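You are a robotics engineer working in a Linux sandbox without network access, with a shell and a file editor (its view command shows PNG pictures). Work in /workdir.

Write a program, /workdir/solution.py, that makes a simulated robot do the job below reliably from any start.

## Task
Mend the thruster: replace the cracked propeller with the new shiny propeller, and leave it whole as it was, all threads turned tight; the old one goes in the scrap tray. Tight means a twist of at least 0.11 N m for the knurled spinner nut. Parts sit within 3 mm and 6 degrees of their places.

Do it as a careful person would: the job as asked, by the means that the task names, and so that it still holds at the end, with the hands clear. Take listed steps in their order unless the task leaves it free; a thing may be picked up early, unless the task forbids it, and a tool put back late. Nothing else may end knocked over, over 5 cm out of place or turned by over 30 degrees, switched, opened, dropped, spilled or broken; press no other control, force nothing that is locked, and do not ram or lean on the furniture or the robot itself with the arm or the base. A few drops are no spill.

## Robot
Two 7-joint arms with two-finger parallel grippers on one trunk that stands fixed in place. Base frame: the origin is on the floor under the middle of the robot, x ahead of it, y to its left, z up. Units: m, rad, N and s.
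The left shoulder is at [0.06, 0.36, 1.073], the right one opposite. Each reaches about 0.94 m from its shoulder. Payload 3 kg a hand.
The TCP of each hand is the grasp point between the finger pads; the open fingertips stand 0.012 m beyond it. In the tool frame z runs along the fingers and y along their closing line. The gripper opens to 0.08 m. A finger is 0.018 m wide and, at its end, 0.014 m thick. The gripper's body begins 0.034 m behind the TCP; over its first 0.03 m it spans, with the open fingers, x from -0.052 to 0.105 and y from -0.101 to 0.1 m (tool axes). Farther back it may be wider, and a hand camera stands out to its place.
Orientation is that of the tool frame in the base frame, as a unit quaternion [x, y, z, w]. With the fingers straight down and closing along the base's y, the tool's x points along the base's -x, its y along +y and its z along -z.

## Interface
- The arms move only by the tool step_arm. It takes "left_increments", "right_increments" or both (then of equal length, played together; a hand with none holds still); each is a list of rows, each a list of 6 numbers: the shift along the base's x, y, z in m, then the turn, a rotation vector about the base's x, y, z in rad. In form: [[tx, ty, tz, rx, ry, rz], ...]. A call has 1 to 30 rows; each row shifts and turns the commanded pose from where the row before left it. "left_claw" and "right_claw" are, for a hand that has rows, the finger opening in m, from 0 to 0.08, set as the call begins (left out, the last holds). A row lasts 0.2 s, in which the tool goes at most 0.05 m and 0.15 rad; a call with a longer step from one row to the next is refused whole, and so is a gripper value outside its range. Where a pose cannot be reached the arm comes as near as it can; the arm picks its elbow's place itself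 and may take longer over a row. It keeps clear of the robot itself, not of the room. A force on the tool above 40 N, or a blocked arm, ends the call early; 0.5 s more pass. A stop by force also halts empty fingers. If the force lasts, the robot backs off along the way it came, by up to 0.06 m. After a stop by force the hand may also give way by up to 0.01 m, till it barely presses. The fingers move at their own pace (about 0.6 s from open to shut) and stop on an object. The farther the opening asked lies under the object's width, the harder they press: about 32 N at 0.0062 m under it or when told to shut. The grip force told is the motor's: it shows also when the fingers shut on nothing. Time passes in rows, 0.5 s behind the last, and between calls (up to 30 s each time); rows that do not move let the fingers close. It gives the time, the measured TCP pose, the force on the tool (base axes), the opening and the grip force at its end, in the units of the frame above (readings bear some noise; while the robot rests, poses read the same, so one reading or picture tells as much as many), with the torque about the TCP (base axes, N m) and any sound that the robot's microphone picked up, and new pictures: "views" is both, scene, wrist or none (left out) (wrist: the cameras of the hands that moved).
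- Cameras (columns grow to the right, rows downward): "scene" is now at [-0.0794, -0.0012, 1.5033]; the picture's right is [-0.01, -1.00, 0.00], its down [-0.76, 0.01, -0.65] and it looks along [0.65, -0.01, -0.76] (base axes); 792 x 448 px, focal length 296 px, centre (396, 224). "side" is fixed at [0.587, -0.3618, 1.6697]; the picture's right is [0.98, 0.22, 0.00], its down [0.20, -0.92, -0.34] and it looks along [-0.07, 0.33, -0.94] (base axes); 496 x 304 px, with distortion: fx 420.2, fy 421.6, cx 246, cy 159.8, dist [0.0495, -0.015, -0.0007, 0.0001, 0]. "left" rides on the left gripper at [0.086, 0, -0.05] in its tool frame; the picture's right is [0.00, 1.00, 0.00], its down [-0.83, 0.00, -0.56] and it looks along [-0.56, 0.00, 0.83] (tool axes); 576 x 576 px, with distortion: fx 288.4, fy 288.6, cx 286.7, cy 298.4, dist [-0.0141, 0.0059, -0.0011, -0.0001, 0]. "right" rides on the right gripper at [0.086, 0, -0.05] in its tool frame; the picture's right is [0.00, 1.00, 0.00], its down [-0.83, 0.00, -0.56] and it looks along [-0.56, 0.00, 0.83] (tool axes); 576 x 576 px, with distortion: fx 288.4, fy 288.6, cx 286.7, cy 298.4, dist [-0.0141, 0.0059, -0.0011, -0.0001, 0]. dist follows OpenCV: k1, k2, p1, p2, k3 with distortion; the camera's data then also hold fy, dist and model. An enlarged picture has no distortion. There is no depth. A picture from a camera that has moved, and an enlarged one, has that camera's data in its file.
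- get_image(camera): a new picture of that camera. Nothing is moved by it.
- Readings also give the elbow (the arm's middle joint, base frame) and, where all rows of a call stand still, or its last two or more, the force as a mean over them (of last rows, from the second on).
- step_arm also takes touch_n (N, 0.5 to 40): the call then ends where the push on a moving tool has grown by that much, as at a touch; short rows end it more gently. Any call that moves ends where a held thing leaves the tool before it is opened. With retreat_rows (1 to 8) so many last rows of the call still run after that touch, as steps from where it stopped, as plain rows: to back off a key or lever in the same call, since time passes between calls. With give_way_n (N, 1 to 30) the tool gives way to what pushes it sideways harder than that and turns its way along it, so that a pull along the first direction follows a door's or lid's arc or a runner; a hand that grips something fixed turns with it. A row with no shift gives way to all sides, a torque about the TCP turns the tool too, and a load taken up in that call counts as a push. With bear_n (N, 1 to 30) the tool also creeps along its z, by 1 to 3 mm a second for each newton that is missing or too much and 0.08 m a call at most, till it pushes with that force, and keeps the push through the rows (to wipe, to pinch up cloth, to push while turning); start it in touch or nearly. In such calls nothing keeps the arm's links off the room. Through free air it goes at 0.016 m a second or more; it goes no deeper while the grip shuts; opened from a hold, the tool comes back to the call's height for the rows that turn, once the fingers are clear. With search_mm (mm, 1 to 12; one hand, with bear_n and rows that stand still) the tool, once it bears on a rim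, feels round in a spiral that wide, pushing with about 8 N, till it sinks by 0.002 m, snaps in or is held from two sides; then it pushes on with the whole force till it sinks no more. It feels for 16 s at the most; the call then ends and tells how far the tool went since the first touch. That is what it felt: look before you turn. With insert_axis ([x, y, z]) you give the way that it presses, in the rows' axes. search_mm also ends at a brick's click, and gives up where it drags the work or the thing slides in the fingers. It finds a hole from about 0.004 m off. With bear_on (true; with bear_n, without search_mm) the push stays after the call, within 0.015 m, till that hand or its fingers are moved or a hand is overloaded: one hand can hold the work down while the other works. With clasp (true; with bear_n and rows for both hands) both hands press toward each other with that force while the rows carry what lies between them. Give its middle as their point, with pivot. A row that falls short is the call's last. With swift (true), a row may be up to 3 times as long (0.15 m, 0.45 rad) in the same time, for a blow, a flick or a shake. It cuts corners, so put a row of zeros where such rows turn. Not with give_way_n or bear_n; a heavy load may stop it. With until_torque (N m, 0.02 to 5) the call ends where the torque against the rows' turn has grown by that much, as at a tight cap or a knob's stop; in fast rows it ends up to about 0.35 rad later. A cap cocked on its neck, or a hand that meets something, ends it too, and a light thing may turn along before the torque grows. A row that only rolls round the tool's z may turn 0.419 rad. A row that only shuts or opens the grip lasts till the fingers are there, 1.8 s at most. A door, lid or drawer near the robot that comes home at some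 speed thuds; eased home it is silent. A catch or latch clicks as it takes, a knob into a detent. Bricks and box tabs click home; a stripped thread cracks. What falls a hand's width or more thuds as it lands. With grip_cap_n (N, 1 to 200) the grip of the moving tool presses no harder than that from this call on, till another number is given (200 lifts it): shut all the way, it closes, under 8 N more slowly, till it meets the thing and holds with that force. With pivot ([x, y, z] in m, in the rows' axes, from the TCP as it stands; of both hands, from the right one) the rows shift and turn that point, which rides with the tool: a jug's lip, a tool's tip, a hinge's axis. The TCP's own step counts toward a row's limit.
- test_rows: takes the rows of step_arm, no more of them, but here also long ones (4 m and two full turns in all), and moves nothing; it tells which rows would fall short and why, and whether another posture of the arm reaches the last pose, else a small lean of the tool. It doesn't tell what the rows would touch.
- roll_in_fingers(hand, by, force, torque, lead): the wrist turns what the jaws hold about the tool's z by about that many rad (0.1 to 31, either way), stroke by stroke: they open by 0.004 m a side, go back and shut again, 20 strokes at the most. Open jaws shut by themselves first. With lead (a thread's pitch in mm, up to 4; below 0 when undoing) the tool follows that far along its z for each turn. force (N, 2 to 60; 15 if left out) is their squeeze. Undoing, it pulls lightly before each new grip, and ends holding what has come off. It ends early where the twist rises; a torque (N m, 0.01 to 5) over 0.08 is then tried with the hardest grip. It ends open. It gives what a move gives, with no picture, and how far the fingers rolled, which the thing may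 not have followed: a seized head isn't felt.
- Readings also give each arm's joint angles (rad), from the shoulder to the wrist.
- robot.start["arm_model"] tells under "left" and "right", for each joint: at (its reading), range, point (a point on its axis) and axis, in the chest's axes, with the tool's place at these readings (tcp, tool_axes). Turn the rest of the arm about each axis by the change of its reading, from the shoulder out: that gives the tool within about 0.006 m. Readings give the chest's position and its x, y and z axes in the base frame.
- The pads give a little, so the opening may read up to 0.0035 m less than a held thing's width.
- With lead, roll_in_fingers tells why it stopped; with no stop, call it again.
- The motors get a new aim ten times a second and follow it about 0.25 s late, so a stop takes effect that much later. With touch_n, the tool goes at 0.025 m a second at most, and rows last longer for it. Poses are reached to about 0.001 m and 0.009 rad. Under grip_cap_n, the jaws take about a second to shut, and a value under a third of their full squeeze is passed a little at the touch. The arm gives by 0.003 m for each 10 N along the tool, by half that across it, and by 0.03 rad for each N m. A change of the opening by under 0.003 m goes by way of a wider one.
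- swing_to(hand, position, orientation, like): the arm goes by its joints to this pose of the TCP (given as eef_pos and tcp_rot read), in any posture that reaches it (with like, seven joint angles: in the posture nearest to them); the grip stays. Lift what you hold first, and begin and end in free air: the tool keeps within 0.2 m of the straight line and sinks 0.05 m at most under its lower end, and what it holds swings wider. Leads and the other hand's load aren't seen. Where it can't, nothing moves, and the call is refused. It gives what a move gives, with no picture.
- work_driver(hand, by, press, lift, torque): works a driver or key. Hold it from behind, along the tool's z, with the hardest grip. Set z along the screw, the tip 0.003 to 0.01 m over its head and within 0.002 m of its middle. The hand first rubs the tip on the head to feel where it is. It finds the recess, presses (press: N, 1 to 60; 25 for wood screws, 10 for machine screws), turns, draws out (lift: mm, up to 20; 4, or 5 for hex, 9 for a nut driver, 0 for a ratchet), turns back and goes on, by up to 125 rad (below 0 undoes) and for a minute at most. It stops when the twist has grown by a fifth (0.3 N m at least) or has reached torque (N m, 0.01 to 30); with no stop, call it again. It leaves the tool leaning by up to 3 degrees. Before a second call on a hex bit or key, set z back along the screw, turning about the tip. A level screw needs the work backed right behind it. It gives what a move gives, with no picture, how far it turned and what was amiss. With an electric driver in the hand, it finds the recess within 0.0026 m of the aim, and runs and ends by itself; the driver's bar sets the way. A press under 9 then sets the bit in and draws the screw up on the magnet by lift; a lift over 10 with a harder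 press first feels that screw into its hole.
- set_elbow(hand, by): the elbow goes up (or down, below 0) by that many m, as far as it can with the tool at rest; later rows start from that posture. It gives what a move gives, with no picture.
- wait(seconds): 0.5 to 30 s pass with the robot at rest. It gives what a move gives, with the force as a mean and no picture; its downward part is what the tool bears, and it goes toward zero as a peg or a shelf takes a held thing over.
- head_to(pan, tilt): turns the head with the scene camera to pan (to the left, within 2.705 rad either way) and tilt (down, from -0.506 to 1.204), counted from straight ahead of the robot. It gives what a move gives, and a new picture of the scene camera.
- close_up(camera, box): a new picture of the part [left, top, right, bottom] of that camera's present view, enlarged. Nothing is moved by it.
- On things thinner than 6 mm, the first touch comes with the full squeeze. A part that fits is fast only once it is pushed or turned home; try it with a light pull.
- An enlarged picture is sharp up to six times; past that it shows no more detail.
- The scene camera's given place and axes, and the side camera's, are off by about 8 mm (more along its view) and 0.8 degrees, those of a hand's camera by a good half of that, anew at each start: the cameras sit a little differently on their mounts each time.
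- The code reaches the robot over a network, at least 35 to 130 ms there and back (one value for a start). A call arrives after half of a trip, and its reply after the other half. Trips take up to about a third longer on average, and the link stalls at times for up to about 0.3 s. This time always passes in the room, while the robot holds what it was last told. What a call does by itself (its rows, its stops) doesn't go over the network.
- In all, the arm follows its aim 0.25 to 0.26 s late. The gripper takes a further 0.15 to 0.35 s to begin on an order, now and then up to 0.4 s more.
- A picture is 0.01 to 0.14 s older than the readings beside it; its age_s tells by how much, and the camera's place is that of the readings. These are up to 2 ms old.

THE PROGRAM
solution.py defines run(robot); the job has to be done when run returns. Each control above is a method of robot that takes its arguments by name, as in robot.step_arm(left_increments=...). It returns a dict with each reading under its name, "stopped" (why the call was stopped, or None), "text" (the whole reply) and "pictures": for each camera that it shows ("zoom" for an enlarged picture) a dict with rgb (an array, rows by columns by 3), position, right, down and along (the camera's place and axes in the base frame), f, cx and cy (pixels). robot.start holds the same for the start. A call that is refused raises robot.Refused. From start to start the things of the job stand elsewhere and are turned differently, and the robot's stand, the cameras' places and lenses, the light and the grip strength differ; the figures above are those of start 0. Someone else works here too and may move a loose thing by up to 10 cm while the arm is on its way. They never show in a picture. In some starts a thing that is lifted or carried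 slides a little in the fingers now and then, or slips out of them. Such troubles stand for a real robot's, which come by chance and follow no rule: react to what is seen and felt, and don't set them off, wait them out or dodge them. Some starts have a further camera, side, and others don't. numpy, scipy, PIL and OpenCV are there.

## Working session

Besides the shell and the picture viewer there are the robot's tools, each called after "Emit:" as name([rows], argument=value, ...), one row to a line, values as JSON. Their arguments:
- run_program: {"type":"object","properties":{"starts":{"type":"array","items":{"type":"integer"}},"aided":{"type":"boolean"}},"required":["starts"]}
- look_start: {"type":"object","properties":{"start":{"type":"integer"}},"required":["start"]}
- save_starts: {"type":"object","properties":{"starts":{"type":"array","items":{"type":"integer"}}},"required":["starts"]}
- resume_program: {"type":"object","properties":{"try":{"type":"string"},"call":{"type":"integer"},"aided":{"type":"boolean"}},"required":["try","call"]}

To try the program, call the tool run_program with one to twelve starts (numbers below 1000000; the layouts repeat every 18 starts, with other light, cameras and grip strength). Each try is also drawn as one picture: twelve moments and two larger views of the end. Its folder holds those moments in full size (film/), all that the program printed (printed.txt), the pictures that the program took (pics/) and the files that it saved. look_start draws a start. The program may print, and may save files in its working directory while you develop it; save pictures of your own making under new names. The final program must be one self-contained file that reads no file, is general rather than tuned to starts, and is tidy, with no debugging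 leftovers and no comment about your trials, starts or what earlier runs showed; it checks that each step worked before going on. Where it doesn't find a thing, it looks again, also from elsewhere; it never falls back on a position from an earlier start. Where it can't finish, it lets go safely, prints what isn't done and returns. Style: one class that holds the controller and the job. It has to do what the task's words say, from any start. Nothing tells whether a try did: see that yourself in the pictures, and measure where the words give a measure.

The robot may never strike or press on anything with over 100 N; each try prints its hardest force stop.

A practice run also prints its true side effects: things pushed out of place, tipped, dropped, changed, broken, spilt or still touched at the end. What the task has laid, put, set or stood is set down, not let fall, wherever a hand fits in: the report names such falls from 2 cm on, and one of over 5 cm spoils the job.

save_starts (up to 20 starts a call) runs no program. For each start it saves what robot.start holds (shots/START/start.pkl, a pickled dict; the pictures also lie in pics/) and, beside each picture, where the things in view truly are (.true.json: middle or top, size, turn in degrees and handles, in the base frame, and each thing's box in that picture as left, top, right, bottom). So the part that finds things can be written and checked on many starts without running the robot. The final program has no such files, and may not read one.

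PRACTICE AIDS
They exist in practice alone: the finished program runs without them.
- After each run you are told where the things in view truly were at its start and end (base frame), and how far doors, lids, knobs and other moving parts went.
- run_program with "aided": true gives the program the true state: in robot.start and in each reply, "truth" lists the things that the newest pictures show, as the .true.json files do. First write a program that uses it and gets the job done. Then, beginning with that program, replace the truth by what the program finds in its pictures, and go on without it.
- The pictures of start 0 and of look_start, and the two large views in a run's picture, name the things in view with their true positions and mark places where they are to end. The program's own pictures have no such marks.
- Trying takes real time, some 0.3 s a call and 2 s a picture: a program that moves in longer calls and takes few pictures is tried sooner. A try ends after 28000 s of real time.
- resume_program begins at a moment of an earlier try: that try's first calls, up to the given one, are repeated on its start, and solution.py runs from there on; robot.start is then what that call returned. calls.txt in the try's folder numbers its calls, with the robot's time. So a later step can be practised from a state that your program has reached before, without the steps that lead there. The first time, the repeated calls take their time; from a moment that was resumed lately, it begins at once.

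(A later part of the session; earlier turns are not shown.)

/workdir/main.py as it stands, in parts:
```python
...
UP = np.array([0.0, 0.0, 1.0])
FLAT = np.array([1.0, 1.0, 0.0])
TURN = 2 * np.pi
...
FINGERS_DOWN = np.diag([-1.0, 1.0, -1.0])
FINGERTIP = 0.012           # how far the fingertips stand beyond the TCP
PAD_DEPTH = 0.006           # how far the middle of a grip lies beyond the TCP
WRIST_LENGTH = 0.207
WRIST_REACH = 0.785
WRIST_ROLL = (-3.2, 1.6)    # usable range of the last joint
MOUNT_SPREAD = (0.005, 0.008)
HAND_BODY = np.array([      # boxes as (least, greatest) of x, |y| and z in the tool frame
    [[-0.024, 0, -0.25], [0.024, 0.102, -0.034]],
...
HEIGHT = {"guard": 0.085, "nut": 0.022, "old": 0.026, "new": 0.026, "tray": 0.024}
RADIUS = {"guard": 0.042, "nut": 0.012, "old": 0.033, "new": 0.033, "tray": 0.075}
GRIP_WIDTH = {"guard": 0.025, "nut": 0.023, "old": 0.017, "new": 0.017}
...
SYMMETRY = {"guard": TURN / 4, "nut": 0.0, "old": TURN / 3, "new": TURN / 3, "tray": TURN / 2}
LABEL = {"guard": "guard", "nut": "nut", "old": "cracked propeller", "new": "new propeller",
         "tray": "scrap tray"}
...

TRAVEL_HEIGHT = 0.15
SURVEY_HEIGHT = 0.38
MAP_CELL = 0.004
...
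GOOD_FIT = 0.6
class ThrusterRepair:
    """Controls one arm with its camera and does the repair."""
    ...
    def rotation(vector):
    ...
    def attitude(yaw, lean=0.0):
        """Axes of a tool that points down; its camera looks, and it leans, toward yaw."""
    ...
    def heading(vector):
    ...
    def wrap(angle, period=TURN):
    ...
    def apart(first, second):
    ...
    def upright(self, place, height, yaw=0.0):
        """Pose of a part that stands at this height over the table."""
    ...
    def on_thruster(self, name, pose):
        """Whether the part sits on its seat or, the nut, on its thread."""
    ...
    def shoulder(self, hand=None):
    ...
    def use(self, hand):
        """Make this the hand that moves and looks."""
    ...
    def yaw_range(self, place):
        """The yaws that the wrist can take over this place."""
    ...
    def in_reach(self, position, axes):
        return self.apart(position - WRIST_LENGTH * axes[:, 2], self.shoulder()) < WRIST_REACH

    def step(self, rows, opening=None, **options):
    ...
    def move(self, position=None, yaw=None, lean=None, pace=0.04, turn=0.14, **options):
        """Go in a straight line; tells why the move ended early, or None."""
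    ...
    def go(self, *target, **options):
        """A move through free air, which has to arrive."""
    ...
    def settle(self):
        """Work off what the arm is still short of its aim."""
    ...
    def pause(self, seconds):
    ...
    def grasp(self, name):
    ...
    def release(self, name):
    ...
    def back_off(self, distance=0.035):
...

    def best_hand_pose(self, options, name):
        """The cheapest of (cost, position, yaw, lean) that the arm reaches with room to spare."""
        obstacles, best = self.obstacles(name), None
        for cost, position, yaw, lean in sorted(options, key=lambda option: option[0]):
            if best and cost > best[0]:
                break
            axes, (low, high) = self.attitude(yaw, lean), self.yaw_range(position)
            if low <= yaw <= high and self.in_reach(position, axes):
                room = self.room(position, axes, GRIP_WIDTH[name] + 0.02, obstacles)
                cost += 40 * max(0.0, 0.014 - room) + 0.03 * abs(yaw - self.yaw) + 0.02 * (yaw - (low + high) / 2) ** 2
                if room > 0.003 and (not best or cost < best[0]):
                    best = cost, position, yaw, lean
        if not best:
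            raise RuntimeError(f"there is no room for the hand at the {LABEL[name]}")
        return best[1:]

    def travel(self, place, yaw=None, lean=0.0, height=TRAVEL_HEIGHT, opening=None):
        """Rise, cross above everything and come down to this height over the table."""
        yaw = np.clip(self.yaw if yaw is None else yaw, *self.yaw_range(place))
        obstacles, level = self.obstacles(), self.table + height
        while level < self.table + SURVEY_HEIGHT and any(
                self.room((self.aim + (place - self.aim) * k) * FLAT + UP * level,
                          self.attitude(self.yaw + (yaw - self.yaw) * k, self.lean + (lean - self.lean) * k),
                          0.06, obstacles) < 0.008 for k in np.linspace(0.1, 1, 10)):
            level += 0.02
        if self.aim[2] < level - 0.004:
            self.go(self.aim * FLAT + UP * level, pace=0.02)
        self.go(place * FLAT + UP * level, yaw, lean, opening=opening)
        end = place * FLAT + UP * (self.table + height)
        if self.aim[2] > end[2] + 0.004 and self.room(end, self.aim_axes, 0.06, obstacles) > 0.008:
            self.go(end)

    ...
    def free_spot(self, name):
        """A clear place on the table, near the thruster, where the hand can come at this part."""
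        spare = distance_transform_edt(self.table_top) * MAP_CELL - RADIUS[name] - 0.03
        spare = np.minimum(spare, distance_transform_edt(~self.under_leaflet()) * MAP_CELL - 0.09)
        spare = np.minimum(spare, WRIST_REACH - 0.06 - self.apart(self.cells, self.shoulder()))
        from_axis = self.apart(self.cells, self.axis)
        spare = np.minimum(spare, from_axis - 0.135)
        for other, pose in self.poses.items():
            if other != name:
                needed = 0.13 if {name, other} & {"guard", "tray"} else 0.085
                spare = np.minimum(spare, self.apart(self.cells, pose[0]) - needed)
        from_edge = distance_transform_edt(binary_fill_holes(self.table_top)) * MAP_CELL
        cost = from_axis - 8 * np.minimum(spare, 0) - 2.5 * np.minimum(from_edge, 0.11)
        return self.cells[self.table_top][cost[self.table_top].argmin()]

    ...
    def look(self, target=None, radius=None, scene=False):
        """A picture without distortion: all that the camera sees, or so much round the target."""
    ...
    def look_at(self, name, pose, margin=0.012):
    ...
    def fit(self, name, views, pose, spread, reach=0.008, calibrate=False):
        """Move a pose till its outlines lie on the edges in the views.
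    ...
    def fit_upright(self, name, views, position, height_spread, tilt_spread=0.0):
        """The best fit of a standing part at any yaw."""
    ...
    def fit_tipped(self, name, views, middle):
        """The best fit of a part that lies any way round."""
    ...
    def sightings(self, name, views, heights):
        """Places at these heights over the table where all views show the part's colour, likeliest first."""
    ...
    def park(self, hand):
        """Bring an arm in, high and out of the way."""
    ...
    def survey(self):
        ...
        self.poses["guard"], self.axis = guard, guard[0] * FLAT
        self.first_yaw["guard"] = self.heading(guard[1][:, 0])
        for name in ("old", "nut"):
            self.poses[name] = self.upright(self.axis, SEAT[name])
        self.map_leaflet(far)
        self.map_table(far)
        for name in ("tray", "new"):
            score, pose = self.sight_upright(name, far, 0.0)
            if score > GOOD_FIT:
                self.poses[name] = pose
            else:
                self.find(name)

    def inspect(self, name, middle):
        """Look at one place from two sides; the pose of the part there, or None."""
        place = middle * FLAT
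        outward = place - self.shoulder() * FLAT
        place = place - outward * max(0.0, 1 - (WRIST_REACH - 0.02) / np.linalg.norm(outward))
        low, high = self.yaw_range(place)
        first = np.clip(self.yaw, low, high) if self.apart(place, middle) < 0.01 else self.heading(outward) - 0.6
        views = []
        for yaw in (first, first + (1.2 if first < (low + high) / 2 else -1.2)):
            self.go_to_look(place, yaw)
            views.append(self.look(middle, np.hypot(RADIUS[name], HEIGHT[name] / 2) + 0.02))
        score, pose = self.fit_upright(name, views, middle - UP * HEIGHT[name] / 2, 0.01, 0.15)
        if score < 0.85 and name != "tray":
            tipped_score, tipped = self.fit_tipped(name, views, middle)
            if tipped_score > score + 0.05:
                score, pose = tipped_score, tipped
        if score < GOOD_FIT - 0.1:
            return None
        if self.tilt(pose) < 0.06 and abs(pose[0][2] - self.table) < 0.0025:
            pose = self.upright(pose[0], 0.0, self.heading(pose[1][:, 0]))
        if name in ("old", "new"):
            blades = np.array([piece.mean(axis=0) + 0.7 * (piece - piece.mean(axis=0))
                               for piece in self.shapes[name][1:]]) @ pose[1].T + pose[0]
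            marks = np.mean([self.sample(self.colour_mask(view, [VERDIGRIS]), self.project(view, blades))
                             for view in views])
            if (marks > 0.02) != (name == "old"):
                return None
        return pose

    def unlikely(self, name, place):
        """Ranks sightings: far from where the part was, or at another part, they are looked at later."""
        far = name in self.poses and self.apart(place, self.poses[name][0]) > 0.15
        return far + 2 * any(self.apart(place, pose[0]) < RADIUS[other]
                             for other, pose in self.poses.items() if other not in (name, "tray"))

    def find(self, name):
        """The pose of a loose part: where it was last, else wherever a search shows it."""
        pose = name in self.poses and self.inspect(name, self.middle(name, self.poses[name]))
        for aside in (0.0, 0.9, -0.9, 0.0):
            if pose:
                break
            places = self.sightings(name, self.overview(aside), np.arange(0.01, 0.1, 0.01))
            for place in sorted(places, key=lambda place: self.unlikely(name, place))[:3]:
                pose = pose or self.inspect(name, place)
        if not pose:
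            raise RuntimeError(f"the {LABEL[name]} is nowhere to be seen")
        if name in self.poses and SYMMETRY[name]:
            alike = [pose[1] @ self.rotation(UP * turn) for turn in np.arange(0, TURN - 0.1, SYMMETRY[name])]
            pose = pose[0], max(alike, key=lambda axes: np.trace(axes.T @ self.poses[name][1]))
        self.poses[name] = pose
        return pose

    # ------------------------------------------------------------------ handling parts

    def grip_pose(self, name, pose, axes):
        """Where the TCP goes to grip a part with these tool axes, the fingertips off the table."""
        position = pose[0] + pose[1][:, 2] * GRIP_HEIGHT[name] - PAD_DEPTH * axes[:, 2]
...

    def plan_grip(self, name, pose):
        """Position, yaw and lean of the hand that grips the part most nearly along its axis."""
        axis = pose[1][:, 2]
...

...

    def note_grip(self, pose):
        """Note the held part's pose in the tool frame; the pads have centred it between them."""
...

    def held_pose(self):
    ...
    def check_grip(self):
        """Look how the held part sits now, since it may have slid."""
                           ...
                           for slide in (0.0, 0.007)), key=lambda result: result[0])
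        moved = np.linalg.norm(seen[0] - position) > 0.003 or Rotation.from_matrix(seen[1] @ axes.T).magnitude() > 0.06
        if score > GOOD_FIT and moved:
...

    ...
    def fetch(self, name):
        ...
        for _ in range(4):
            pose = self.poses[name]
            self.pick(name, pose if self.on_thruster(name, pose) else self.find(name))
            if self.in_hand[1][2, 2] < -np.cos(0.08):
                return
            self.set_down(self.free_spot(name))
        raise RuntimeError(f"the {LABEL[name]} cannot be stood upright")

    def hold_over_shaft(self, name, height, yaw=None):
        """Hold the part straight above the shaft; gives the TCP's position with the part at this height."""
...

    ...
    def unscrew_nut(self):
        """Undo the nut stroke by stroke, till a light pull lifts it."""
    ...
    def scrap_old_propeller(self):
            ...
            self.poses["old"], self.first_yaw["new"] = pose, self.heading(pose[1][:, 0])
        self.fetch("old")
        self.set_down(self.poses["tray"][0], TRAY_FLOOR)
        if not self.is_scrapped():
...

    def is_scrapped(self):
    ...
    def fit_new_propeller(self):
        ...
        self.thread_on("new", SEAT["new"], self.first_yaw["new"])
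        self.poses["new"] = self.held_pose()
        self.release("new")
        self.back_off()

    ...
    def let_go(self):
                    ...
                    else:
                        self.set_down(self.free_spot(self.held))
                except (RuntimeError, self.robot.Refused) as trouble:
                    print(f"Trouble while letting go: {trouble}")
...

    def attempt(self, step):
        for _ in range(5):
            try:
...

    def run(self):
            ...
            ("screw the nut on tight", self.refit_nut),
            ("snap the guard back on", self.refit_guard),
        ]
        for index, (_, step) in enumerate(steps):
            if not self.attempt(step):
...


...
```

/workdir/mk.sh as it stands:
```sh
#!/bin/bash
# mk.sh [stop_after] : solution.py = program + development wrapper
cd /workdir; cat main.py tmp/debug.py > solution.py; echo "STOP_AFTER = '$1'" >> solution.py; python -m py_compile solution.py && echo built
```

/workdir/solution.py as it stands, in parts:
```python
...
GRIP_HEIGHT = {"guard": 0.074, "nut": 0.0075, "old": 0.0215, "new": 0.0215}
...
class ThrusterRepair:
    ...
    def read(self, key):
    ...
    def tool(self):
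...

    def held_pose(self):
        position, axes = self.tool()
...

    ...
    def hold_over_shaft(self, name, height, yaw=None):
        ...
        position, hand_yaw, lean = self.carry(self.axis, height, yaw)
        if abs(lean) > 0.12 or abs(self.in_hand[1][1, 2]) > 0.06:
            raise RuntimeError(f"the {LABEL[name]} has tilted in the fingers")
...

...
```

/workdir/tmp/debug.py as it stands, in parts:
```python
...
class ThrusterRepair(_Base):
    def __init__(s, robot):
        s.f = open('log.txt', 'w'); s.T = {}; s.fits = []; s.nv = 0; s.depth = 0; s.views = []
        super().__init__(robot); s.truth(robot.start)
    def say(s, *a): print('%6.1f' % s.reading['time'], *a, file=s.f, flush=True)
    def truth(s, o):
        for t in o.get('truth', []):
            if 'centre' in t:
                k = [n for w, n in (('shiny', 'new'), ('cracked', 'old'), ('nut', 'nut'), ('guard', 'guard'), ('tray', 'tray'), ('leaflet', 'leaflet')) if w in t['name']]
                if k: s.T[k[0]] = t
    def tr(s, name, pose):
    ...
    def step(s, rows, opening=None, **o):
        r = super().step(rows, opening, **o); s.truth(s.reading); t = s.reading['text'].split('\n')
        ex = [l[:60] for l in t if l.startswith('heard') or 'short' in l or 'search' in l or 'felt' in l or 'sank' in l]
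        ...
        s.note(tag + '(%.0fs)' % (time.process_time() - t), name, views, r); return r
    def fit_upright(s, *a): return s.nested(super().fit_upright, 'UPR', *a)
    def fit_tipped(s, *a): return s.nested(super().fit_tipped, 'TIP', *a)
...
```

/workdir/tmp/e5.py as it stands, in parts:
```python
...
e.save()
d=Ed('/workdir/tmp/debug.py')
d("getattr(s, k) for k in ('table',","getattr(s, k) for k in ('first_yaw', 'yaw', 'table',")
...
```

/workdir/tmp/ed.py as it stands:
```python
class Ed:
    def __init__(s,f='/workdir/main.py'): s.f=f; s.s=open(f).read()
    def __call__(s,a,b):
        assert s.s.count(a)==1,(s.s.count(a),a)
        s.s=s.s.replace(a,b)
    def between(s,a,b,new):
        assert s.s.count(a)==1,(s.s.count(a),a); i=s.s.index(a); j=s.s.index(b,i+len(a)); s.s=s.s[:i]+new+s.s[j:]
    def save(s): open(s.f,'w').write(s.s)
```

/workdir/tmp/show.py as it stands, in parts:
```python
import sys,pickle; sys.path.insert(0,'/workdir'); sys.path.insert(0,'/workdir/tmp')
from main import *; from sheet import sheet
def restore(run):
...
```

```bash
cd /workdir && cat main.py > solution.py && cat >> solution.py <<'E'

def run(robot):
    j = ThrusterRepair(robot); j.park("left"); j.use("right"); j.table = 0.74
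    j.move(np.array([0.65, -0.15, 0.95]), 0.3, 0.0)
    f = open('log.txt', 'w'); first = True
    for place in ([0.50, -0.08], [0.63, -0.14], [0.72, -0.22], [0.79, -0.15]):
        place = np.r_[place, 0.76]
        low, high = j.yaw_range(place); rad = j.heading(place - j.shoulder())
        for lean in (-0.8, 0.45, 0.8):
            line = ''
            for yaw in np.arange(low, high, 0.3):
                axes = j.attitude(yaw, lean)
                above = place - 0.03 * axes[:, 2]
                poses = [(j.aim + (above * FLAT + UP * 0.89 - j.aim) * k, j.attitude(j.yaw + (yaw - j.yaw) * k, lean * k)) for k in np.linspace(0, 1, 9)] + [(above, axes), (place, axes)]
                rows = [np.r_[b[0] - a[0], Rotation.from_matrix(b[1] @ a[1].T).as_rotvec()].tolist() for a, b in zip(poses, poses[1:])]
                r = robot.test_rows(right_increments=rows)
                if first: print({k: str(v)[:300] for k, v in r.items()}, file=f); first = False
                d = above - 0.207 * axes[:, 2] - j.shoulder(); dz = d @ axes[:, 2]
                print(place[:2], 'lean', lean, 'roll %.1f' % (yaw - rad), 'st %.3f' % np.hypot(np.sqrt(d @ d - dz * dz) - 0.088, dz), r['text'][:260].replace('\n', ' | '), file=f)
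E
```

```text
(no output)
```

Emit:
run_program(starts=[0], aided=true)

```text
start 0: the program ran to its end; ended at 21 s after 203 calls; force stops 0; side effects: none; picture: runs/021_start0/film.png
truly, at the start (base frame, m): shiny propeller middle [0.722, -0.217, 0.753], turned 78.0 degrees; knurled spinner nut middle [0.636, 0.0, 0.825], turned -45.0 degrees; duct guard middle [0.636, 0.0, 0.823], turned -45.0 degrees; cracked propeller middle [0.641, -0.004, 0.801], turned -45.0 degrees; scrap tray top [0.462, 0.014, 0.744], turned -35.0 degrees; thruster leaflet middle [0.747, 0.131, 0.873], turned -43.0 degrees; scrap tray middle [0.462, 0.014, 0.752], turned -35.0 degrees
truly, at the end (base frame, m): shiny propeller middle [0.722, -0.217, 0.753], turned 78.0 degrees; knurled spinner nut middle [0.636, 0.0, 0.825], turned -45.0 degrees; duct guard middle [0.636, 0.0, 0.823], turned -45.0 degrees; cracked propeller middle [0.641, -0.004, 0.801], turned -45.0 degrees; scrap tray top [0.462, 0.014, 0.744], turned -35.0 degrees; thruster leaflet middle [0.747, 0.131, 0.873], turned -43.0 degrees; scrap tray middle [0.462, 0.014, 0.752], turned -35.0 degrees
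```

```bash
cd /workdir && f=runs/021_start0/log.txt; head -1 $f | cut -c1-1200; sed -n 2,4p $f; tail -n +2 $f | sed -E 's/^.*st [0-9.]+ //' | sed -E 's/[0-9.]+/N/g' | sort | uniq -c | sort -rn | head
```

```text
{'stopped': 'None', 'text': 'every row is in reach', 'every row is in reach': '', 'truth': "[{'name': 'shiny propeller', 'centre': [0.722, -0.217, 0.753], 'size': [0.053, 0.059, 0.026], 'yaw': 78.0, 'tilt': 0, 'foot_top_z': [0.74, 0.766]}, {'name': 'knurled spinner nut', 'centre': [0.636, 0.0, 0.825], 'size': [0.024, 0.024, 0.022], 'yaw': -45.0, 'tilt': 0, 'foot_top_z': [0.814, 0.836]}, {'", 'pictures': '{}'}
[ 0.5  -0.08] lean -0.8 roll -1.6 st 0.476 every row is in reach
[ 0.5  -0.08] lean -0.8 roll -1.3 st 0.523 every row is in reach
[ 0.5  -0.08] lean -0.8 roll -1.0 st 0.565 every row is in reach
    169 every row is in reach
      6 right hand would fall short: row N, N, N, N, N, N (row N: the arm is stretched; short by N m and N rad; no clear posture reaches the last pose from here)
      4 right hand would fall short: row N, N, N, N (row N: the arm is stretched; short by N m and N rad; no clear posture reaches the last pose from here; it does with the tool turned by [N, -N, N] rad about the base axes)
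      4 right hand would fall short: row N, N, N (row N: the arm is stretched; short by N m and N rad; no clear posture reaches the last pose from here; it does with the tool turned by [N, -N, -N] rad about the base axes)
      3 right hand would fall short: row N, N, N, N, N (row N: the arm is stretched; short by N m and N rad; no clear posture reaches the last pose from here)
      3 right hand would fall short: row N, N, N, N (row N: the arm is stretched; short by N m and N rad; no clear posture reaches the last pose from here; it does with the tool turned by [N, -N, -N] rad about the base axes)
      3 right hand would fall short: row N (row N: the arm is stretched; short by N m and N rad; another posture of the arm reaches the last pose)
      2 right hand would fall short: row N, N, N, N, N (row N: the arm is stretched; short by N m and N rad; no clear posture reaches the last pose from here; it does with the tool turned by [N, -N, N] rad about the base axes)
      2 right hand would fall short: row N, N, N, N (row N: the arm is stretched; short by N m and N rad; no clear posture reaches the last pose from here)
      1 right hand would fall short: row N, N, N (row N: the arm is stretched; short by N m and N rad; no clear posture reaches the last pose from here; it does with the tool turned by [N, -N, N] rad about the base axes)
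```

```bash
cd /workdir && f=runs/021_start0/log.txt; tail -n +2 $f | grep "fall short" | sed -E 's/right hand would fall short//; s/; no clear.*//' | cut -c1-150; echo; tail -n +2 $f | grep "every row" | awk '{for(i=1;i<=NF;i++) if($i=="st") print $(i+1)}' | sort -n | tail -12 | tr '\n' ' '
```

```text
[ 0.63 -0.14] lean -0.8 roll -0.1 st 0.724 : row 9 (row 9: the arm is stretched; short by 0.025 m and 0.0 rad; another posture of the arm reaches the 
[ 0.63 -0.14] lean 0.8 roll 3.2 st 0.725 : row 9 (row 9: the arm is stretched; short by 0.025 m and 0.0 rad; another posture of the arm reaches the la
[ 0.72 -0.22] lean -0.8 roll -0.7 st 0.749 : row 7, 8, 9, 10 (row 7: the arm is stretched; short by 0.004 m and 0.017 rad
[ 0.72 -0.22] lean -0.8 roll -0.4 st 0.775 : row 7, 8, 9, 10 (row 7: the arm is stretched; short by 0.015 m and 0.105 rad
[ 0.72 -0.22] lean -0.8 roll -0.1 st 0.787 : row 6, 7, 8, 9, 10 (row 6: the arm is stretched; short by 0.003 m and 0.017 rad
[ 0.72 -0.22] lean -0.8 roll 0.2 st 0.785 : row 7, 8, 9, 10 (row 7: the arm is stretched; short by 0.018 m and 0.105 rad
[ 0.72 -0.22] lean -0.8 roll 0.5 st 0.768 : row 7, 8, 9, 10 (row 7: the arm is stretched; short by 0.013 m and 0.087 rad
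[ 0.72 -0.22] lean -0.8 roll 0.8 st 0.738 : row 8, 9, 10 (row 8: the arm is stretched; short by 0.011 m and 0.105 rad
[ 0.72 -0.22] lean 0.8 roll 2.3 st 0.733 : row 9 (row 9: the arm is stretched; short by 0.097 m and 0.017 rad; another posture of the arm reaches the 
[ 0.72 -0.22] lean 0.8 roll 2.6 st 0.765 : row 8, 9, 10 (row 8: the arm is stretched; short by 0.013 m and 0.209 rad
[ 0.72 -0.22] lean 0.8 roll 2.9 st 0.783 : row 8, 9, 10 (row 8: the arm is stretched; short by 0.019 m and 0.401 rad
[ 0.79 -0.15] lean -0.8 roll -1.3 st 0.749 : row 7, 8, 9, 10 (row 7: the arm is stretched; short by 0.022 m and 0.209 rad
[ 0.79 -0.15] lean -0.8 roll -1.0 st 0.795 : row 6, 7, 8, 9, 10 (row 6: the arm is stretched; short by 0.022 m and 0.175 rad
[ 0.79 -0.15] lean -0.8 roll -0.7 st 0.833 : row 5, 6, 7, 8, 9, 10 (row 5: the arm is stretched; short by 0.01 m and 0.052 rad
[ 0.79 -0.15] lean -0.8 roll -0.4 st 0.859 : row 5, 6, 7, 8, 9, 10 (row 5: the arm is stretched; short by 0.016 m and 0.07 rad
[ 0.79 -0.15] lean -0.8 roll -0.1 st 0.872 : row 5, 6, 7, 8, 9, 10 (row 5: the arm is stretched; short by 0.016 m and 0.07 rad
[ 0.79 -0.15] lean -0.8 roll 0.2 st 0.869 : row 5, 6, 7, 8, 9, 10 (row 5: the arm is stretched; short by 0.016 m and 0.07 rad
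[ 0.79 -0.15] lean -0.8 roll 0.5 st 0.852 : row 5, 6, 7, 8, 9, 10 (row 5: the arm is stretched; short by 0.014 m and 0.07 rad
[ 0.79 -0.15] lean -0.8 roll 0.8 st 0.821 : row 5, 6, 7, 8, 9, 10 (row 5: the arm is stretched; short by 0.008 m and 0.052 rad
[ 0.79 -0.15] lean -0.8 roll 1.1 st 0.780 : row 6, 7, 8, 9, 10 (row 6: the arm is stretched; short by 0.019 m and 0.157 rad
[ 0.79 -0.15] lean -0.8 roll 1.4 st 0.733 : row 9, 10 (row 9: the arm is stretched; short by 0.073 m and 0.0 rad
[ 0.79 -0.15] lean 0.45 roll 2.0 st 0.727 : row 9, 10 (row 9: the arm is stretched; short by 0.069 m and 0.0 rad
[ 0.79 -0.15] lean 0.45 roll 2.3 st 0.752 : row 8, 9, 10 (row 8: the arm is stretched; short by 0.013 m and 0.175 rad
[ 0.79 -0.15] lean 0.45 roll 2.6 st 0.772 : row 8, 9, 10 (row 8: the arm is stretched; short by 0.023 m and 0.349 rad
[ 0.79 -0.15] lean 0.45 roll 2.9 st 0.783 : row 7, 8, 9, 10 (row 7: the arm is stretched; short by 0.009 m and 0.14 rad
[ 0.79 -0.15] lean 0.45 roll 3.2 st 0.786 : row 7, 8, 9, 10 (row 7: the arm is stretched; short by 0.014 m and 0.279 rad
[ 0.79 -0.15] lean 0.8 roll 1.7 st 0.726 : row 9 (row 9: the arm is stretched; short by 0.037 m and 0.0 rad
[ 0.79 -0.15] lean 0.8 roll 2.0 st 0.774 : row 8, 9, 10 (row 8: the arm is stretched; short by 0.015 m and 0.192 rad
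[ 0.79 -0.15] lean 0.8 roll 2.3 st 0.816 : row 7, 8, 9, 10 (row 7: the arm is stretched; short by 0.007 m and 0.105 rad
[ 0.79 -0.15] lean 0.8 roll 2.6 st 0.848 : row 7, 8, 9, 10 (row 7: the arm is stretched; short by 0.018 m and 0.279 rad
[ 0.79 -0.15] lean 0.8 roll 2.9 st 0.868 : row 6, 7, 8, 9, 10 (row 6: the arm is stretched; short by 0.005 m and 0.07 rad
[ 0.79 -0.15] lean 0.8 roll 3.2 st 0.873 : row 6, 7, 8, 9, 10 (row 6: the arm is stretched; short by 0.011 m and 0.192 rad

0.692 0.698 0.698 0.699 0.700 0.702 0.705 0.710 0.712 0.712 0.720 0.722 
```

```bash
cd /workdir && cp main.py tmp/main_v020.py && cat > tmp/e21.py <<'E'
import sys; sys.path.insert(0,'/workdir/tmp')
from ed import Ed
e=Ed()
e('''WRIST_LENGTH = 0.207
WRIST_REACH = 0.785
''','''WRIST_LENGTH = 0.207
WRIST_OFFSET = 0.088
ARM_LENGTH = 0.708          # from the shoulder to the wrist, just short of stretched
UPRIGHT_REACH = 0.785       # with the fingers straight down at the table
''')
e('''        return self.apart(position - WRIST_LENGTH * axes[:, 2], self.shoulder()) < WRIST_REACH
''','''        x, y, z = (position - self.shoulder()) @ axes
        return np.hypot(np.hypot(x, y) - WRIST_OFFSET, z - WRIST_LENGTH) < ARM_LENGTH
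''')
e('WRIST_REACH - 0.06','UPRIGHT_REACH - 0.06'); e('(WRIST_REACH - 0.02)','(UPRIGHT_REACH - 0.02)')
e.between('    def best_hand_pose(self','    def travel(self','''    def strain(self, name, position, yaw, lean, obstacles):
        """How awkward this hand pose at a part is; infinite out of reach or without room."""
        axes, (low, high) = self.attitude(yaw, lean), self.yaw_range(position)
        if not (low <= yaw <= high and self.in_reach(position, axes)
                and self.in_reach(position - STAND_OFF * axes[:, 2], axes)):
            return np.inf
        room = self.room(position, axes, GRIP_WIDTH[name] + 0.02, obstacles)
        if room < 0.002:
            return np.inf
        return 40 * max(0.0, 0.014 - room) + 0.03 * abs(yaw - self.yaw) + 0.02 * (yaw - (low + high) / 2) ** 2

    def best_hand_pose(self, name, options, *ignored):
        """The cheapest of the options (cost, position, yaw, lean), its strain counted in."""
        obstacles, best = self.obstacles(name, *ignored), (np.inf, None, None, None)
        for cost, *hand_pose in sorted(options, key=lambda option: option[0]):
            if cost > best[0]:
                break
            cost += self.strain(name, *hand_pose, obstacles)
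            if cost < best[0]:
                best = cost, *hand_pose
        return best

''')
e('TRAVEL_HEIGHT = 0.15\n','STAND_OFF = 0.03            # where the last, straight stretch to a part begins\nTRAVEL_HEIGHT = 0.15\n')
e('''        if score < 0.85 and name != "tray":
            tipped_score, tipped = self.fit_tipped(name, views, middle)
            if tipped_score > score + 0.05:
''','''        if name != "tray" and (score < 0.9 or abs(pose[0][2] - self.table) > 0.003):
            tipped_score, tipped = self.fit_tipped(name, views, middle)
            if tipped_score > score + 0.03:
''')
e.between('''        if name in self.poses and SYMMETRY[name]:
            alike''','    # ------------------------------------------------------------------ handling','''        return self.remember(name, pose)

    def remember(self, name, pose):
        """Note a part's pose: of those that look alike, the one that is least turned from its last."""
        if name in self.poses and SYMMETRY[name]:
            alike = [pose[1] @ self.rotation(UP * turn) for turn in np.arange(0, TURN - 0.1, SYMMETRY[name])]
            pose = pose[0], max(alike, key=lambda axes: np.trace(axes.T @ self.poses[name][1]))
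        self.poses[name] = pose
        return pose

    def notice_moves(self, *ignored):
        """Look whether someone has moved another loose part to near the hand."""
        view, moved = self.look(), False
        for name in {"guard", "nut", "new", "tray"} - {self.held, *ignored}:
            last = self.poses[name][0]
            if self.on_thruster(name, self.poses[name]):
                continue
            for place in self.sightings(name, [view], [HEIGHT[name] / 3]):
                if self.apart(place, self.aim) < 0.17 and 0.015 < self.apart(place, last) < 0.15:
                    score, pose = self.fit_upright(name, [view], self.upright(place, 0.0)[0], 0.0)
                    if score > GOOD_FIT:
                        if self.apart(pose[0], last) > 0.01:
                            self.remember(name, pose)
                            moved = True
                        break
        return moved

''')
e.between('    def plan_grip(self','    def note_grip(self','''    def grip_options(self, name, pose):
        """Hand poses that grip the part; the more askew to it, and the deeper in its blades, the dearer."""
        axis, points = pose[1][:, 2], self.points(name, pose)
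        yaws = np.arange(-TURN, TURN, TURN / 36)
        if np.sin(self.tilt(pose)) > 0.15:
            yaws = self.heading(axis) + np.arange(-3, 4) * TURN / 2
        options = []
        for yaw in yaws:
            for lean in LEANS:
                axes = self.attitude(yaw, lean)
                position = self.grip_pose(name, pose, axes)
                x, y, z = ((points - position) @ axes).T
                fouling = np.min([0.009 - abs(x), abs(y) - GRIP_WIDTH[name] / 2 - 0.001, FINGERTIP - z], axis=0)
                askew = np.arccos(np.clip(-axes[:, 2] @ axis, -1, 1))
                options.append((10 * askew + 400 * max(0.0, fouling.max()), position, yaw, lean))
        return options

    def approach(self, name, pose, position, yaw, lean):
        """Bring the open fingers round the part; False if things are no longer where they were seen."""
        axes = self.attitude(yaw, lean)
        above = position - STAND_OFF * axes[:, 2]
        self.travel(above, yaw, lean, max(TRAVEL_HEIGHT, above[2] - self.table), GRIP_WIDTH[name] + 0.02)
        if self.notice_moves(name):
            return False
        for stage in (STAND_OFF, 0.0):
            target = position - stage * axes[:, 2]
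            if self.move(target, pace=0.005, touch_n=6) and np.linalg.norm(self.aim - target) > 0.003:
                raise RuntimeError(f"the hand met something beside the {LABEL[name]}")
            self.pause(1.0)
            if not self.on_thruster(name, pose):
                score, seen = self.fit(name, [self.look_at(name, pose)], pose, (0.005, 0, 0, 0.1), 0.005)
                if score < GOOD_FIT - 0.2 or self.apart(seen[0], pose[0]) > 0.004:
                    return False
                self.poses[name] = pose = seen
                position = self.grip_pose(name, pose, axes)
        self.move(position, yaw, lean)
        self.settle()
        return True

    def pick(self, name):
        """Grip a part wherever it is, first moving the guard if that stands in the way."""
        for _ in range(5):
            pose = self.poses[name] if self.on_thruster(name, self.poses[name]) else self.find(name)
            options = self.grip_options(name, pose)
            cost, *hand_pose = self.best_hand_pose(name, options)
            if cost > self.best_hand_pose(name, options, "guard")[0] + 1.5:
                self.pick("guard")
                self.set_aside()
            elif cost == np.inf:
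                raise RuntimeError(f"there is no room for the hand at the {LABEL[name]}")
            elif self.approach(name, pose, *hand_pose):
                self.grasp(name)
                self.note_grip(self.poses[name])
                return
            else:
                self.back_off()
                self.pause(2.0)
        raise RuntimeError(f"the {LABEL[name]} does not stay put")

''')
e('WRIST_ROLL = (','LEANS = np.radians(np.arange(-55, 56, 5))\nWRIST_ROLL = (')
e.between('''        moved = np.linalg.norm(seen[0] - position)''','    def hold_over_shaft(self','''        if score > GOOD_FIT:
            change = axes.T @ seen[1]
            if np.linalg.norm(seen[0] - position) < 0.003 and change[2, 2] > np.cos(0.06):
                seen = position, axes @ self.rotation(UP * self.heading(change[:, 0]))
            self.note_grip(seen)
        return self.held_pose()

    def hang(self, lean):
        """How far the held part reaches under the TCP at this lean."""
        axes = self.attitude(0.0, lean)
        return -self.points(self.held, (axes @ self.in_hand[0], axes @ self.in_hand[1]))[:, 2].min()

    def plan_placing(self, place, height, yaw=None):
        """Hand pose that stands the held part there as upright as it can, turned to yaw if one is given.

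        A part that will still lie is turned so that the hand can come at its top end.
        """
        name, (offset, held_axes) = self.held, self.in_hand
        turns, unturned = np.arange(-36, 37) * TURN / 36, self.yaw
        if yaw is not None:
            turns, unturned = np.arange(-6, 7) * SYMMETRY[name], yaw - self.heading(FINGERS_DOWN @ held_axes[:, 0])
        level = np.arctan2(-held_axes[0, 2], -held_axes[2, 2])
        level = level if abs(level) > 0.04 else 0.0
        leans = np.r_[np.clip(level, LEANS[0], LEANS[-1]), LEANS]
        heights = [self.table + height + self.hang(lean) for lean in leans]
        obstacles, options = self.obstacles(), []
        for turn in turns:
            hand_yaw, cost = unturned + turn, 0.4 * (name == "guard") * abs(self.wrap(turn))
            if abs(level) > 0.9:
                again = self.upright(place, 0.03)[0]
                cost += min(3.0, *(self.strain(name, again, hand_yaw + (level < 0) * TURN / 2 + whole, -0.8, obstacles)
                                   for whole in (0, -TURN)))
            for lean, tcp_height in zip(leans, heights):
                position = (place - self.attitude(hand_yaw, lean) @ offset) * FLAT + UP * tcp_height
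                options.append((cost + 10 * abs(lean - level), position, hand_yaw, lean))
        cost, *hand_pose = self.best_hand_pose(name, options)
        if cost == np.inf:
            raise RuntimeError(f"there is no room to put the {LABEL[name]} in place")
        return hand_pose

    def carry(self, place, height, yaw=None):
        """Take the held part over everything to above this place; gives the hand pose that sets it there."""
        position, hand_yaw, lean = self.plan_placing(place, height, yaw)
        obstacles = self.obstacles()
        way = np.linspace(self.aim, position, 12)[:, None]
        hang = max(self.hang(between) for between in np.linspace(self.lean, lean, 5))
        below = obstacles[self.apart(obstacles, way).min(axis=0) < max(hang, RADIUS[self.held]) + 0.012]
        top = below[:, 2].max(initial=self.table) - self.table
        self.travel(position, hand_yaw, lean, top + hang + 0.014)
        self.check_grip()
        return self.plan_placing(place, height, yaw)

    def set_down(self, place, height=0.0):
        """Carry the held part there, lower it till it touches and let go."""
        name = self.held
        position, yaw, lean = self.carry(place, height)
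        if self.notice_moves():
            raise RuntimeError(f"things have been moved round the place for the {LABEL[name]}")
        self.go(position * FLAT + UP * self.aim[2], yaw, lean)
        touched = self.move(position - UP * 0.006, pace=0.005, touch_n=3)
        if not touched or abs(self.aim[2] - position[2]) > 0.003:
            lowest = self.points(name, self.check_grip())[:, 2].min()
            if lowest > self.table + height + 0.007:
                self.table_top &= self.apart(self.cells, place) > 0.03
                raise RuntimeError(f"the {LABEL[name]} did not come down on its place")
        self.poses[name] = self.held_pose()
        self.release(name)
        self.back_off()

    def set_aside(self):
        self.set_down(self.free_spot(self.held))

    def fetch(self, name):
        """Take a part in hand along its axis; one that has tipped or is hard to get at is first stood elsewhere."""
        for _ in range(7):
            self.pick(name)
            if self.in_hand[1][2, 2] < -np.cos(0.08):
                return
            self.set_aside()
        raise RuntimeError(f"the {LABEL[name]} cannot be stood upright")

''')
e('''        pose = self.poses[name]
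        if name == "nut" and self.on_thruster(name, pose):
            self.unscrew_nut()
        else:
            self.fetch(name)
        self.set_down(self.free_spot(name))
''','''        if not self.on_thruster(name, self.poses[name]):
            self.find(name)
        if name == "nut" and self.on_thruster(name, self.poses[name]):
            self.unscrew_nut()
        else:
            self.pick(name)
        self.set_aside()
''')
e('''        self.fetch("old")
''','''        self.pick("old")
''')
e('''        self.poses["new"] = self.held_pose()
        self.release("new")
''','''        off = self.heading(self.held_pose()[1][:, 0]) - self.first_yaw["new"]
        self.move(yaw=self.yaw - self.wrap(off, SYMMETRY["new"]))
        self.poses["new"] = self.held_pose()
        self.release("new")
''')
e('self.set_down(self.free_spot(self.held))\n                except','self.set_aside()\n                except')
e('''    def attempt(self, step):
        for _ in range(5):''','''    def attempt(self, step):
        for _ in range(8):''')
e('''            ("snap the guard back on", self.refit_guard),
''','''            ("snap the guard back on", self.refit_guard),
            ("leave the cracked propeller in the tray", lambda: self.is_scrapped() or self.scrap_old_propeller()),
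''')
e.save()
E
python tmp/e21.py && ./mk.sh && cat > tmp/tp.py <<'E'
import sys; sys.path.insert(0,'/workdir/tmp')
from show import *
import time
j,D=restore('020_start23'); j.yaw=0.5
j.poses['guard']=j.upright(np.array([.529,-.199,0]),0)
for name,tilts in (('new',(0,52,116,180)),('nut',(95,130)),('guard',(90,112))):
  for tilt in tilts:
    for hd in (0,90,180,270):
        ax=Rotation.from_euler('ZYZ',[hd,tilt,60],degrees=True).as_matrix()
        keep=j.poses[name]; p=np.array([.68,-.30,0]); p[2]=j.table-j.points(name,(p,ax))[:,2].min(); pose=(p,ax); j.poses[name]=pose; j.held=None
        t=time.time(); o=j.grip_options(name,pose); c,pos,yaw,lean=j.best_hand_pose(name,o)
        if pos is None: print(name,tilt,hd,'NONE'); continue
        axes=j.attitude(yaw,lean); ask=np.degrees(np.arccos(-axes[:,2]@ax[:,2]))
        base=[x[0] for x in o if x[2]==yaw and x[3]==lean][0]
        j.held=name; j.tool=lambda:(pos,axes); j.note_grip(pose); j.yaw=yaw
        sp=j.free_spot(name); P,Y,L=j.plan_placing(sp,0); A=j.attitude(Y,L)@j.in_hand[1]
        print(name,tilt,hd,'cost %.1f yaw %.0f lean %.0f askew %.0f foul %.1f z %.1f'%(c,np.degrees(yaw),np.degrees(lean),ask,(base-10*np.radians(ask))/.4,1000*(pos[2]-j.table)),'-> place',sp[:2].round(2),'lean %.0f tilt %.0f head %.0f'%(np.degrees(L),np.degrees(np.arccos(A[2,2])),np.degrees(j.heading(A[:,2]))),'%.1fs'%(time.time()-t))
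        j.poses[name]=keep
E
python tmp/tp.py
```

```text
built
new 0 0 cost 0.0 yaw 30 lean 0 askew 0 foul 0.0 z 27.5 -> place [ 0.74 -0.27] lean 0 tilt 0 head 0 0.1s
new 0 90 cost 0.0 yaw 30 lean 0 askew 0 foul 0.0 z 27.5 -> place [ 0.74 -0.27] lean 0 tilt 0 head 0 0.1s
new 0 180 cost 0.0 yaw 30 lean 0 askew 0 foul 0.0 z 27.5 -> place [ 0.74 -0.27] lean 0 tilt 0 head 0 0.1s
new 0 270 cost 0.0 yaw 30 lean 0 askew 0 foul 0.0 z 27.5 -> place [ 0.74 -0.27] lean 0 tilt 0 head 0 0.1s
new 52 0 cost 3.9 yaw 0 lean -30 askew 22 foul 0.0 z 32.8 -> place [ 0.74 -0.27] lean 22 tilt 0 head -156 0.1s
new 52 90 cost 1.7 yaw 90 lean -45 askew 7 foul 0.0 z 31.8 -> place [ 0.74 -0.27] lean 7 tilt 0 head 66 0.1s
new 52 180 cost 4.1 yaw 0 lean 30 askew 22 foul 0.0 z 32.8 -> place [ 0.74 -0.27] lean -22 tilt 0 head 84 0.1s
new 52 270 cost 4.1 yaw 90 lean 30 askew 22 foul 0.0 z 32.8 -> place [ 0.74 -0.27] lean -22 tilt nan head -164 0.1s
new 116 0 cost 15.4 yaw 0 lean -30 askew 86 foul 0.9 z 19.3 -> place [ 0.74 -0.27] lean 30 tilt 56 head -60 0.1s
new 116 90 cost 14.0 yaw 90 lean -40 askew 76 foul 1.4 z 18.7 -> place [ 0.74 -0.27] lean 30 tilt 46 head 140 0.1s
new 116 180 cost 16.3 yaw 180 lean -25 askew 91 foul 0.5 z 19.6 -> place [ 0.74 -0.27] lean 30 tilt 61 head 140 0.1s
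new 116 270 cost 16.5 yaw 90 lean 25 askew 91 foul 0.5 z 19.6 -> place [ 0.74 -0.27] lean -40 tilt 51 head 130 0.1s
new 180 0 cost 26.4 yaw -0 lean -35 askew 145 foul 2.6 z 16.5 -> place [ 0.74 -0.27] lean 30 tilt 115 head -60 0.2s
new 180 90 cost 25.5 yaw -30 lean -40 askew 140 foul 2.0 z 16.5 -> place [ 0.74 -0.27] lean 30 tilt 110 head -60 0.2s
new 180 180 cost 24.5 yaw 60 lean -45 askew 135 foul 1.2 z 16.3 -> place [ 0.74 -0.27] lean 30 tilt 105 head 140 0.2s
new 180 270 cost 25.5 yaw -80 lean -45 askew 135 foul 3.4 z 16.3 -> place [ 0.74 -0.27] lean 30 tilt 105 head -70 0.2s
nut 95 0 cost 12.7 yaw -0 lean -25 askew 70 foul 0.0 z 17.9 -> place [ 0.66 -0.2 ] lean 20 tilt 50 head -30 0.2s
nut 95 90 NONE
nut 95 180 cost 11.7 yaw 180 lean -30 askew 65 foul 0.0 z 17.7 -> place [ 0.66 -0.2 ] lean 20 tilt 45 head -30 0.2s
nut 95 270 cost 12.7 yaw 90 lean 25 askew 70 foul 0.0 z 17.9 -> place [ 0.66 -0.2 ] lean -45 tilt 25 head 130 0.1s
nut 130 0 cost 18.8 yaw 0 lean -25 askew 105 foul -0.0 z 18.1 -> place [ 0.66 -0.2 ] lean 20 tilt 85 head -30 0.2s
nut 130 90 NONE
nut 130 180 cost 17.7 yaw 180 lean -30 askew 100 foul 0.0 z 17.8 -> place [ 0.66 -0.2 ] lean 20 tilt 80 head -30 0.2s
nut 130 270 cost 18.8 yaw 90 lean 25 askew 105 foul -0.0 z 18.1 -> place [ 0.66 -0.2 ] lean -45 tilt 60 head 150 0.1s
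guard 90 0 cost 12.5 yaw 0 lean -20 askew 70 foul 0.0 z 47.3 -> place [ 0.57 -0.21] lean 55 tilt 15 head -10 0.1s
guard 90 90 cost 10.8 yaw 90 lean -30 askew 60 foul 0.0 z 46.9 -> place [ 0.57 -0.21] lean 55 tilt 5 head -10 0.1s
guard 90 180 cost 6.3 yaw 180 lean -55 askew 35 foul 0.0 z 45.2 -> place [ 0.57 -0.21] lean 35 tilt 0 head -30 0.0s
guard 90 270 cost 6.4 yaw -90 lean -55 askew 35 foul 0.0 z 45.2 -> place [ 0.57 -0.21] lean 35 tilt nan head -140 0.1s
guard 112 0 NONE
guard 112 90 cost 14.9 yaw 90 lean -30 askew 82 foul 0.0 z 27.0 -> place [ 0.57 -0.21] lean 55 tilt 27 head -10 0.1s
guard 112 180 cost 11.2 yaw 180 lean -50 askew 62 foul 0.0 z 25.6 -> place [ 0.57 -0.21] lean 55 tilt 7 head -170 0.1s
guard 112 270 cost 11.3 yaw -90 lean -50 askew 62 foul 0.0 z 25.6 -> place [ 0.57 -0.21] lean 55 tilt 7 head -40 0.1s/workdir/tmp/tp.py:17: RuntimeWarning: invalid value encountered in arccos
  print(name,tilt,hd,'cost %.1f yaw %.0f lean %.0f askew %.0f foul %.1f z %.1f'%(c,np.degrees(yaw),np.degrees(lean),ask,(base-10*np.radians(ask))/.4,1000*(pos[2]-j.table)),'-> place',sp[:2].round(2),'lean %.0f tilt %.0f head %.0f'%(np.degrees(L),np.degrees(np.arccos(A[2,2])),np.degrees(j.heading(A[:,2]))),'%.1fs'%(time.time()-t))
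```

```bash
cd /workdir && cat > tmp/e22.py <<'E'
import sys; sys.path.insert(0,'/workdir/tmp')
from ed import Ed
e=Ed()
e('''            yaws = self.heading(axis) + np.arange(-3, 4) * TURN / 2
''','''            yaws = self.heading(axis) + np.add.outer(np.arange(-3, 4) * TURN / 2, [-0.3, -0.15, 0, 0.15, 0.3]).ravel()
''')
e('''                options.append((10 * askew + 400 * max(0.0, fouling.max()), position, yaw, lean))
''','''                cost = 10 * askew + 10 * abs(axes[:, 1] @ axis) + 400 * max(0.0, fouling.max())
                options.append((cost, position, yaw, lean))
''')
e.between('    def pick(self, name):','    def held_pose(self','''    def loose_parts(self, *without):
        return [name for name in ("guard", "nut", "new")
                if name not in (self.held, *without) and not self.on_thruster(name, self.poses[name])]

    def pick(self, name, make_room=True):
        """Grip a part wherever it is, first moving any other that is in the way."""
        for _ in range(6):
            pose = self.poses[name] if self.on_thruster(name, self.poses[name]) else self.find(name)
            options = self.grip_options(name, pose)
            cost, *hand_pose = self.best_hand_pose(name, options)
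            in_the_way = [other for other in self.loose_parts(name)
                          if make_room and self.best_hand_pose(name, options, other)[0] + 3 < cost]
            if in_the_way:
                self.pick(in_the_way[0], make_room=False)
                self.set_aside()
                make_room = cost == np.inf
            elif cost == np.inf:
                raise RuntimeError(f"there is no room for the hand at the {LABEL[name]}")
            elif self.approach(name, pose, *hand_pose):
                self.grasp(name)
                self.note_grip(self.poses[name])
                return
            else:
                self.back_off()
                self.pause(2.0)
        raise RuntimeError(f"the {LABEL[name]} does not stay put")

    def note_grip(self, pose):
        """Note the held part's pose in the tool frame; the pads have centred and squared it between them."""
        position, axes = self.tool()
        grip = (pose[0] + pose[1][:, 2] * GRIP_HEIGHT[self.held] - position) @ axes * [1, 0, 1]
        turned = axes.T @ pose[1]
        axis = turned[:, 2] * [1, 0, 1] / np.linalg.norm(turned[::2, 2])
        self.in_hand = grip - axis * GRIP_HEIGHT[self.held], self.rotation(np.cross(turned[:, 2], axis)) @ turned

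''')
e('''        for name in {"guard", "nut", "new", "tray"} - {self.held, *ignored}:
            last = self.poses[name][0]
            if self.on_thruster(name, self.poses[name]):
                continue
''','''        for name in self.loose_parts(*ignored) + ["tray"]:
            last = self.poses[name][0]
''')
e('if abs(lean) > 0.12 or abs(self.in_hand[1][1, 2]) > 0.06:','if abs(lean) > 0.12:')
e.save()

d=Ed('/workdir/tmp/debug.py')
d('''        super().__init__(robot); s.truth(robot.start)
''','''        super().__init__(robot); s.truth(robot.start)
        s.rng = np.random.default_rng(int(np.asarray(robot.start['pictures']['scene']['rgb'], np.int64).sum())); s.drop_at = None; s.drops = 0
    def carry(s, *a):
        if s.rng.random() < DROP and s.drops < 4: s.drop_at = s.reading['time'] + s.rng.uniform(0.3, 3.5)
        try: return super().carry(*a)
        finally: s.drop_at = None
''')
d('''        r = super().step(rows, opening, **o); s.truth''','''        if s.held and s.drop_at and s.reading['time'] + 0.2 * len(rows) + 0.5 > s.drop_at:
            k = int(np.clip((s.drop_at - s.reading['time']) / 0.2 - 1, 0, len(rows) - 1)); s.drop_at = None; s.drops += 1
            if k: super().step(rows[:k], opening, **o)
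            s.say('DROP', s.held, s.read('eef_pos')); super().step(rows[k:], GRIP_WIDTH[s.held] + 0.008, **o); s.pause(0.5); rows, opening = [np.zeros(6)], 0.0
        r = super().step(rows, opening, **o); s.truth''')
d('''    def fit_upright(s, *a)''','''    def notice_moves(s, *a):
        r = super().notice_moves(*a)
        if r: s.say('MOVED', {k: np.round(p[0], 3).tolist() for k, p in s.poses.items()})
        return r
    def approach(s, name, pose, *a):
        s.say('APPROACH', name, 'tilt %.0f yaw %.0f lean %.0f' % (np.degrees(s.tilt(pose)), np.degrees(a[1]), np.degrees(a[2]))); return super().approach(name, pose, *a)
    def fit_upright(s, *a)''')
d.save()
E
python tmp/e22.py && sed -i 's|echo "STOP_AFTER = .\$1." >> solution.py|echo "STOP_AFTER = '"'"'$1'"'"'; DROP = ${DROP:-0}" >> solution.py|' mk.sh && cat mk.sh && DROP=0.5 ./mk.sh && tail -1 solution.py && python tmp/tp.py 2>/dev/null | cut -c1-120 | grep -E "nut|116"
```

```text
#!/bin/bash
# mk.sh [stop_after] : solution.py = program + development wrapper
cd /workdir; cat main.py tmp/debug.py > solution.py; echo "STOP_AFTER = '$1'; DROP = ${DROP:-0}" >> solution.py; python -m py_compile solution.py && echo built
built
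STOP_AFTER = ''; DROP = 0.5
new 116 0 cost 15.4 yaw 0 lean -30 askew 86 foul 0.9 z 19.3 -> place [ 0.74 -0.27] lean 30 tilt 56 head -60 0.1s
new 116 90 cost 14.0 yaw 90 lean -40 askew 76 foul 1.4 z 18.7 -> place [ 0.74 -0.27] lean 30 tilt 46 head 140 0.1s
new 116 180 cost 16.1 yaw 171 lean -35 askew 81 foul 3.4 z 19.1 -> place [ 0.74 -0.27] lean 30 tilt 51 head 141 0.2s
new 116 270 cost 15.6 yaw -81 lean -45 askew 71 foul 6.4 z 18.4 -> place [ 0.74 -0.27] lean 30 tilt 41 head -71 0.2s
nut 95 0 cost 12.7 yaw -0 lean -25 askew 70 foul 0.0 z 17.9 -> place [ 0.66 -0.2 ] lean 20 tilt 50 head -30 0.2s
nut 95 90 cost 20.6 yaw 73 lean 0 askew 95 foul 8.8 z 18.5 -> place [ 0.66 -0.2 ] lean 20 tilt 75 head -37 0.2s
nut 95 180 cost 11.6 yaw 180 lean -30 askew 65 foul 0.0 z 17.7 -> place [ 0.66 -0.2 ] lean 20 tilt 45 head -30 0.2s
nut 95 270 cost 11.3 yaw -81 lean -45 askew 51 foul 4.5 z 16.7 -> place [ 0.66 -0.2 ] lean 25 tilt 25 head 99 0.2s
nut 130 0 cost 18.8 yaw 0 lean -25 askew 105 foul -0.0 z 18.1 -> place [ 0.66 -0.2 ] lean 20 tilt 85 head -30 0.2s
nut 130 90 cost 25.1 yaw 73 lean -5 askew 125 foul 6.8 z 18.6 -> place [ 0.66 -0.2 ] lean 15 tilt 111 head -37 0.2s
nut 130 180 cost 17.7 yaw 180 lean -30 askew 100 foul 0.0 z 17.8 -> place [ 0.66 -0.2 ] lean 20 tilt 80 head -30 0.2s
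nut 130 270 cost 16.9 yaw -81 lean -45 askew 85 foul 3.4 z 16.9 -> place [ 0.66 -0.2 ] lean 20 tilt 65 head -31 0.2s
```

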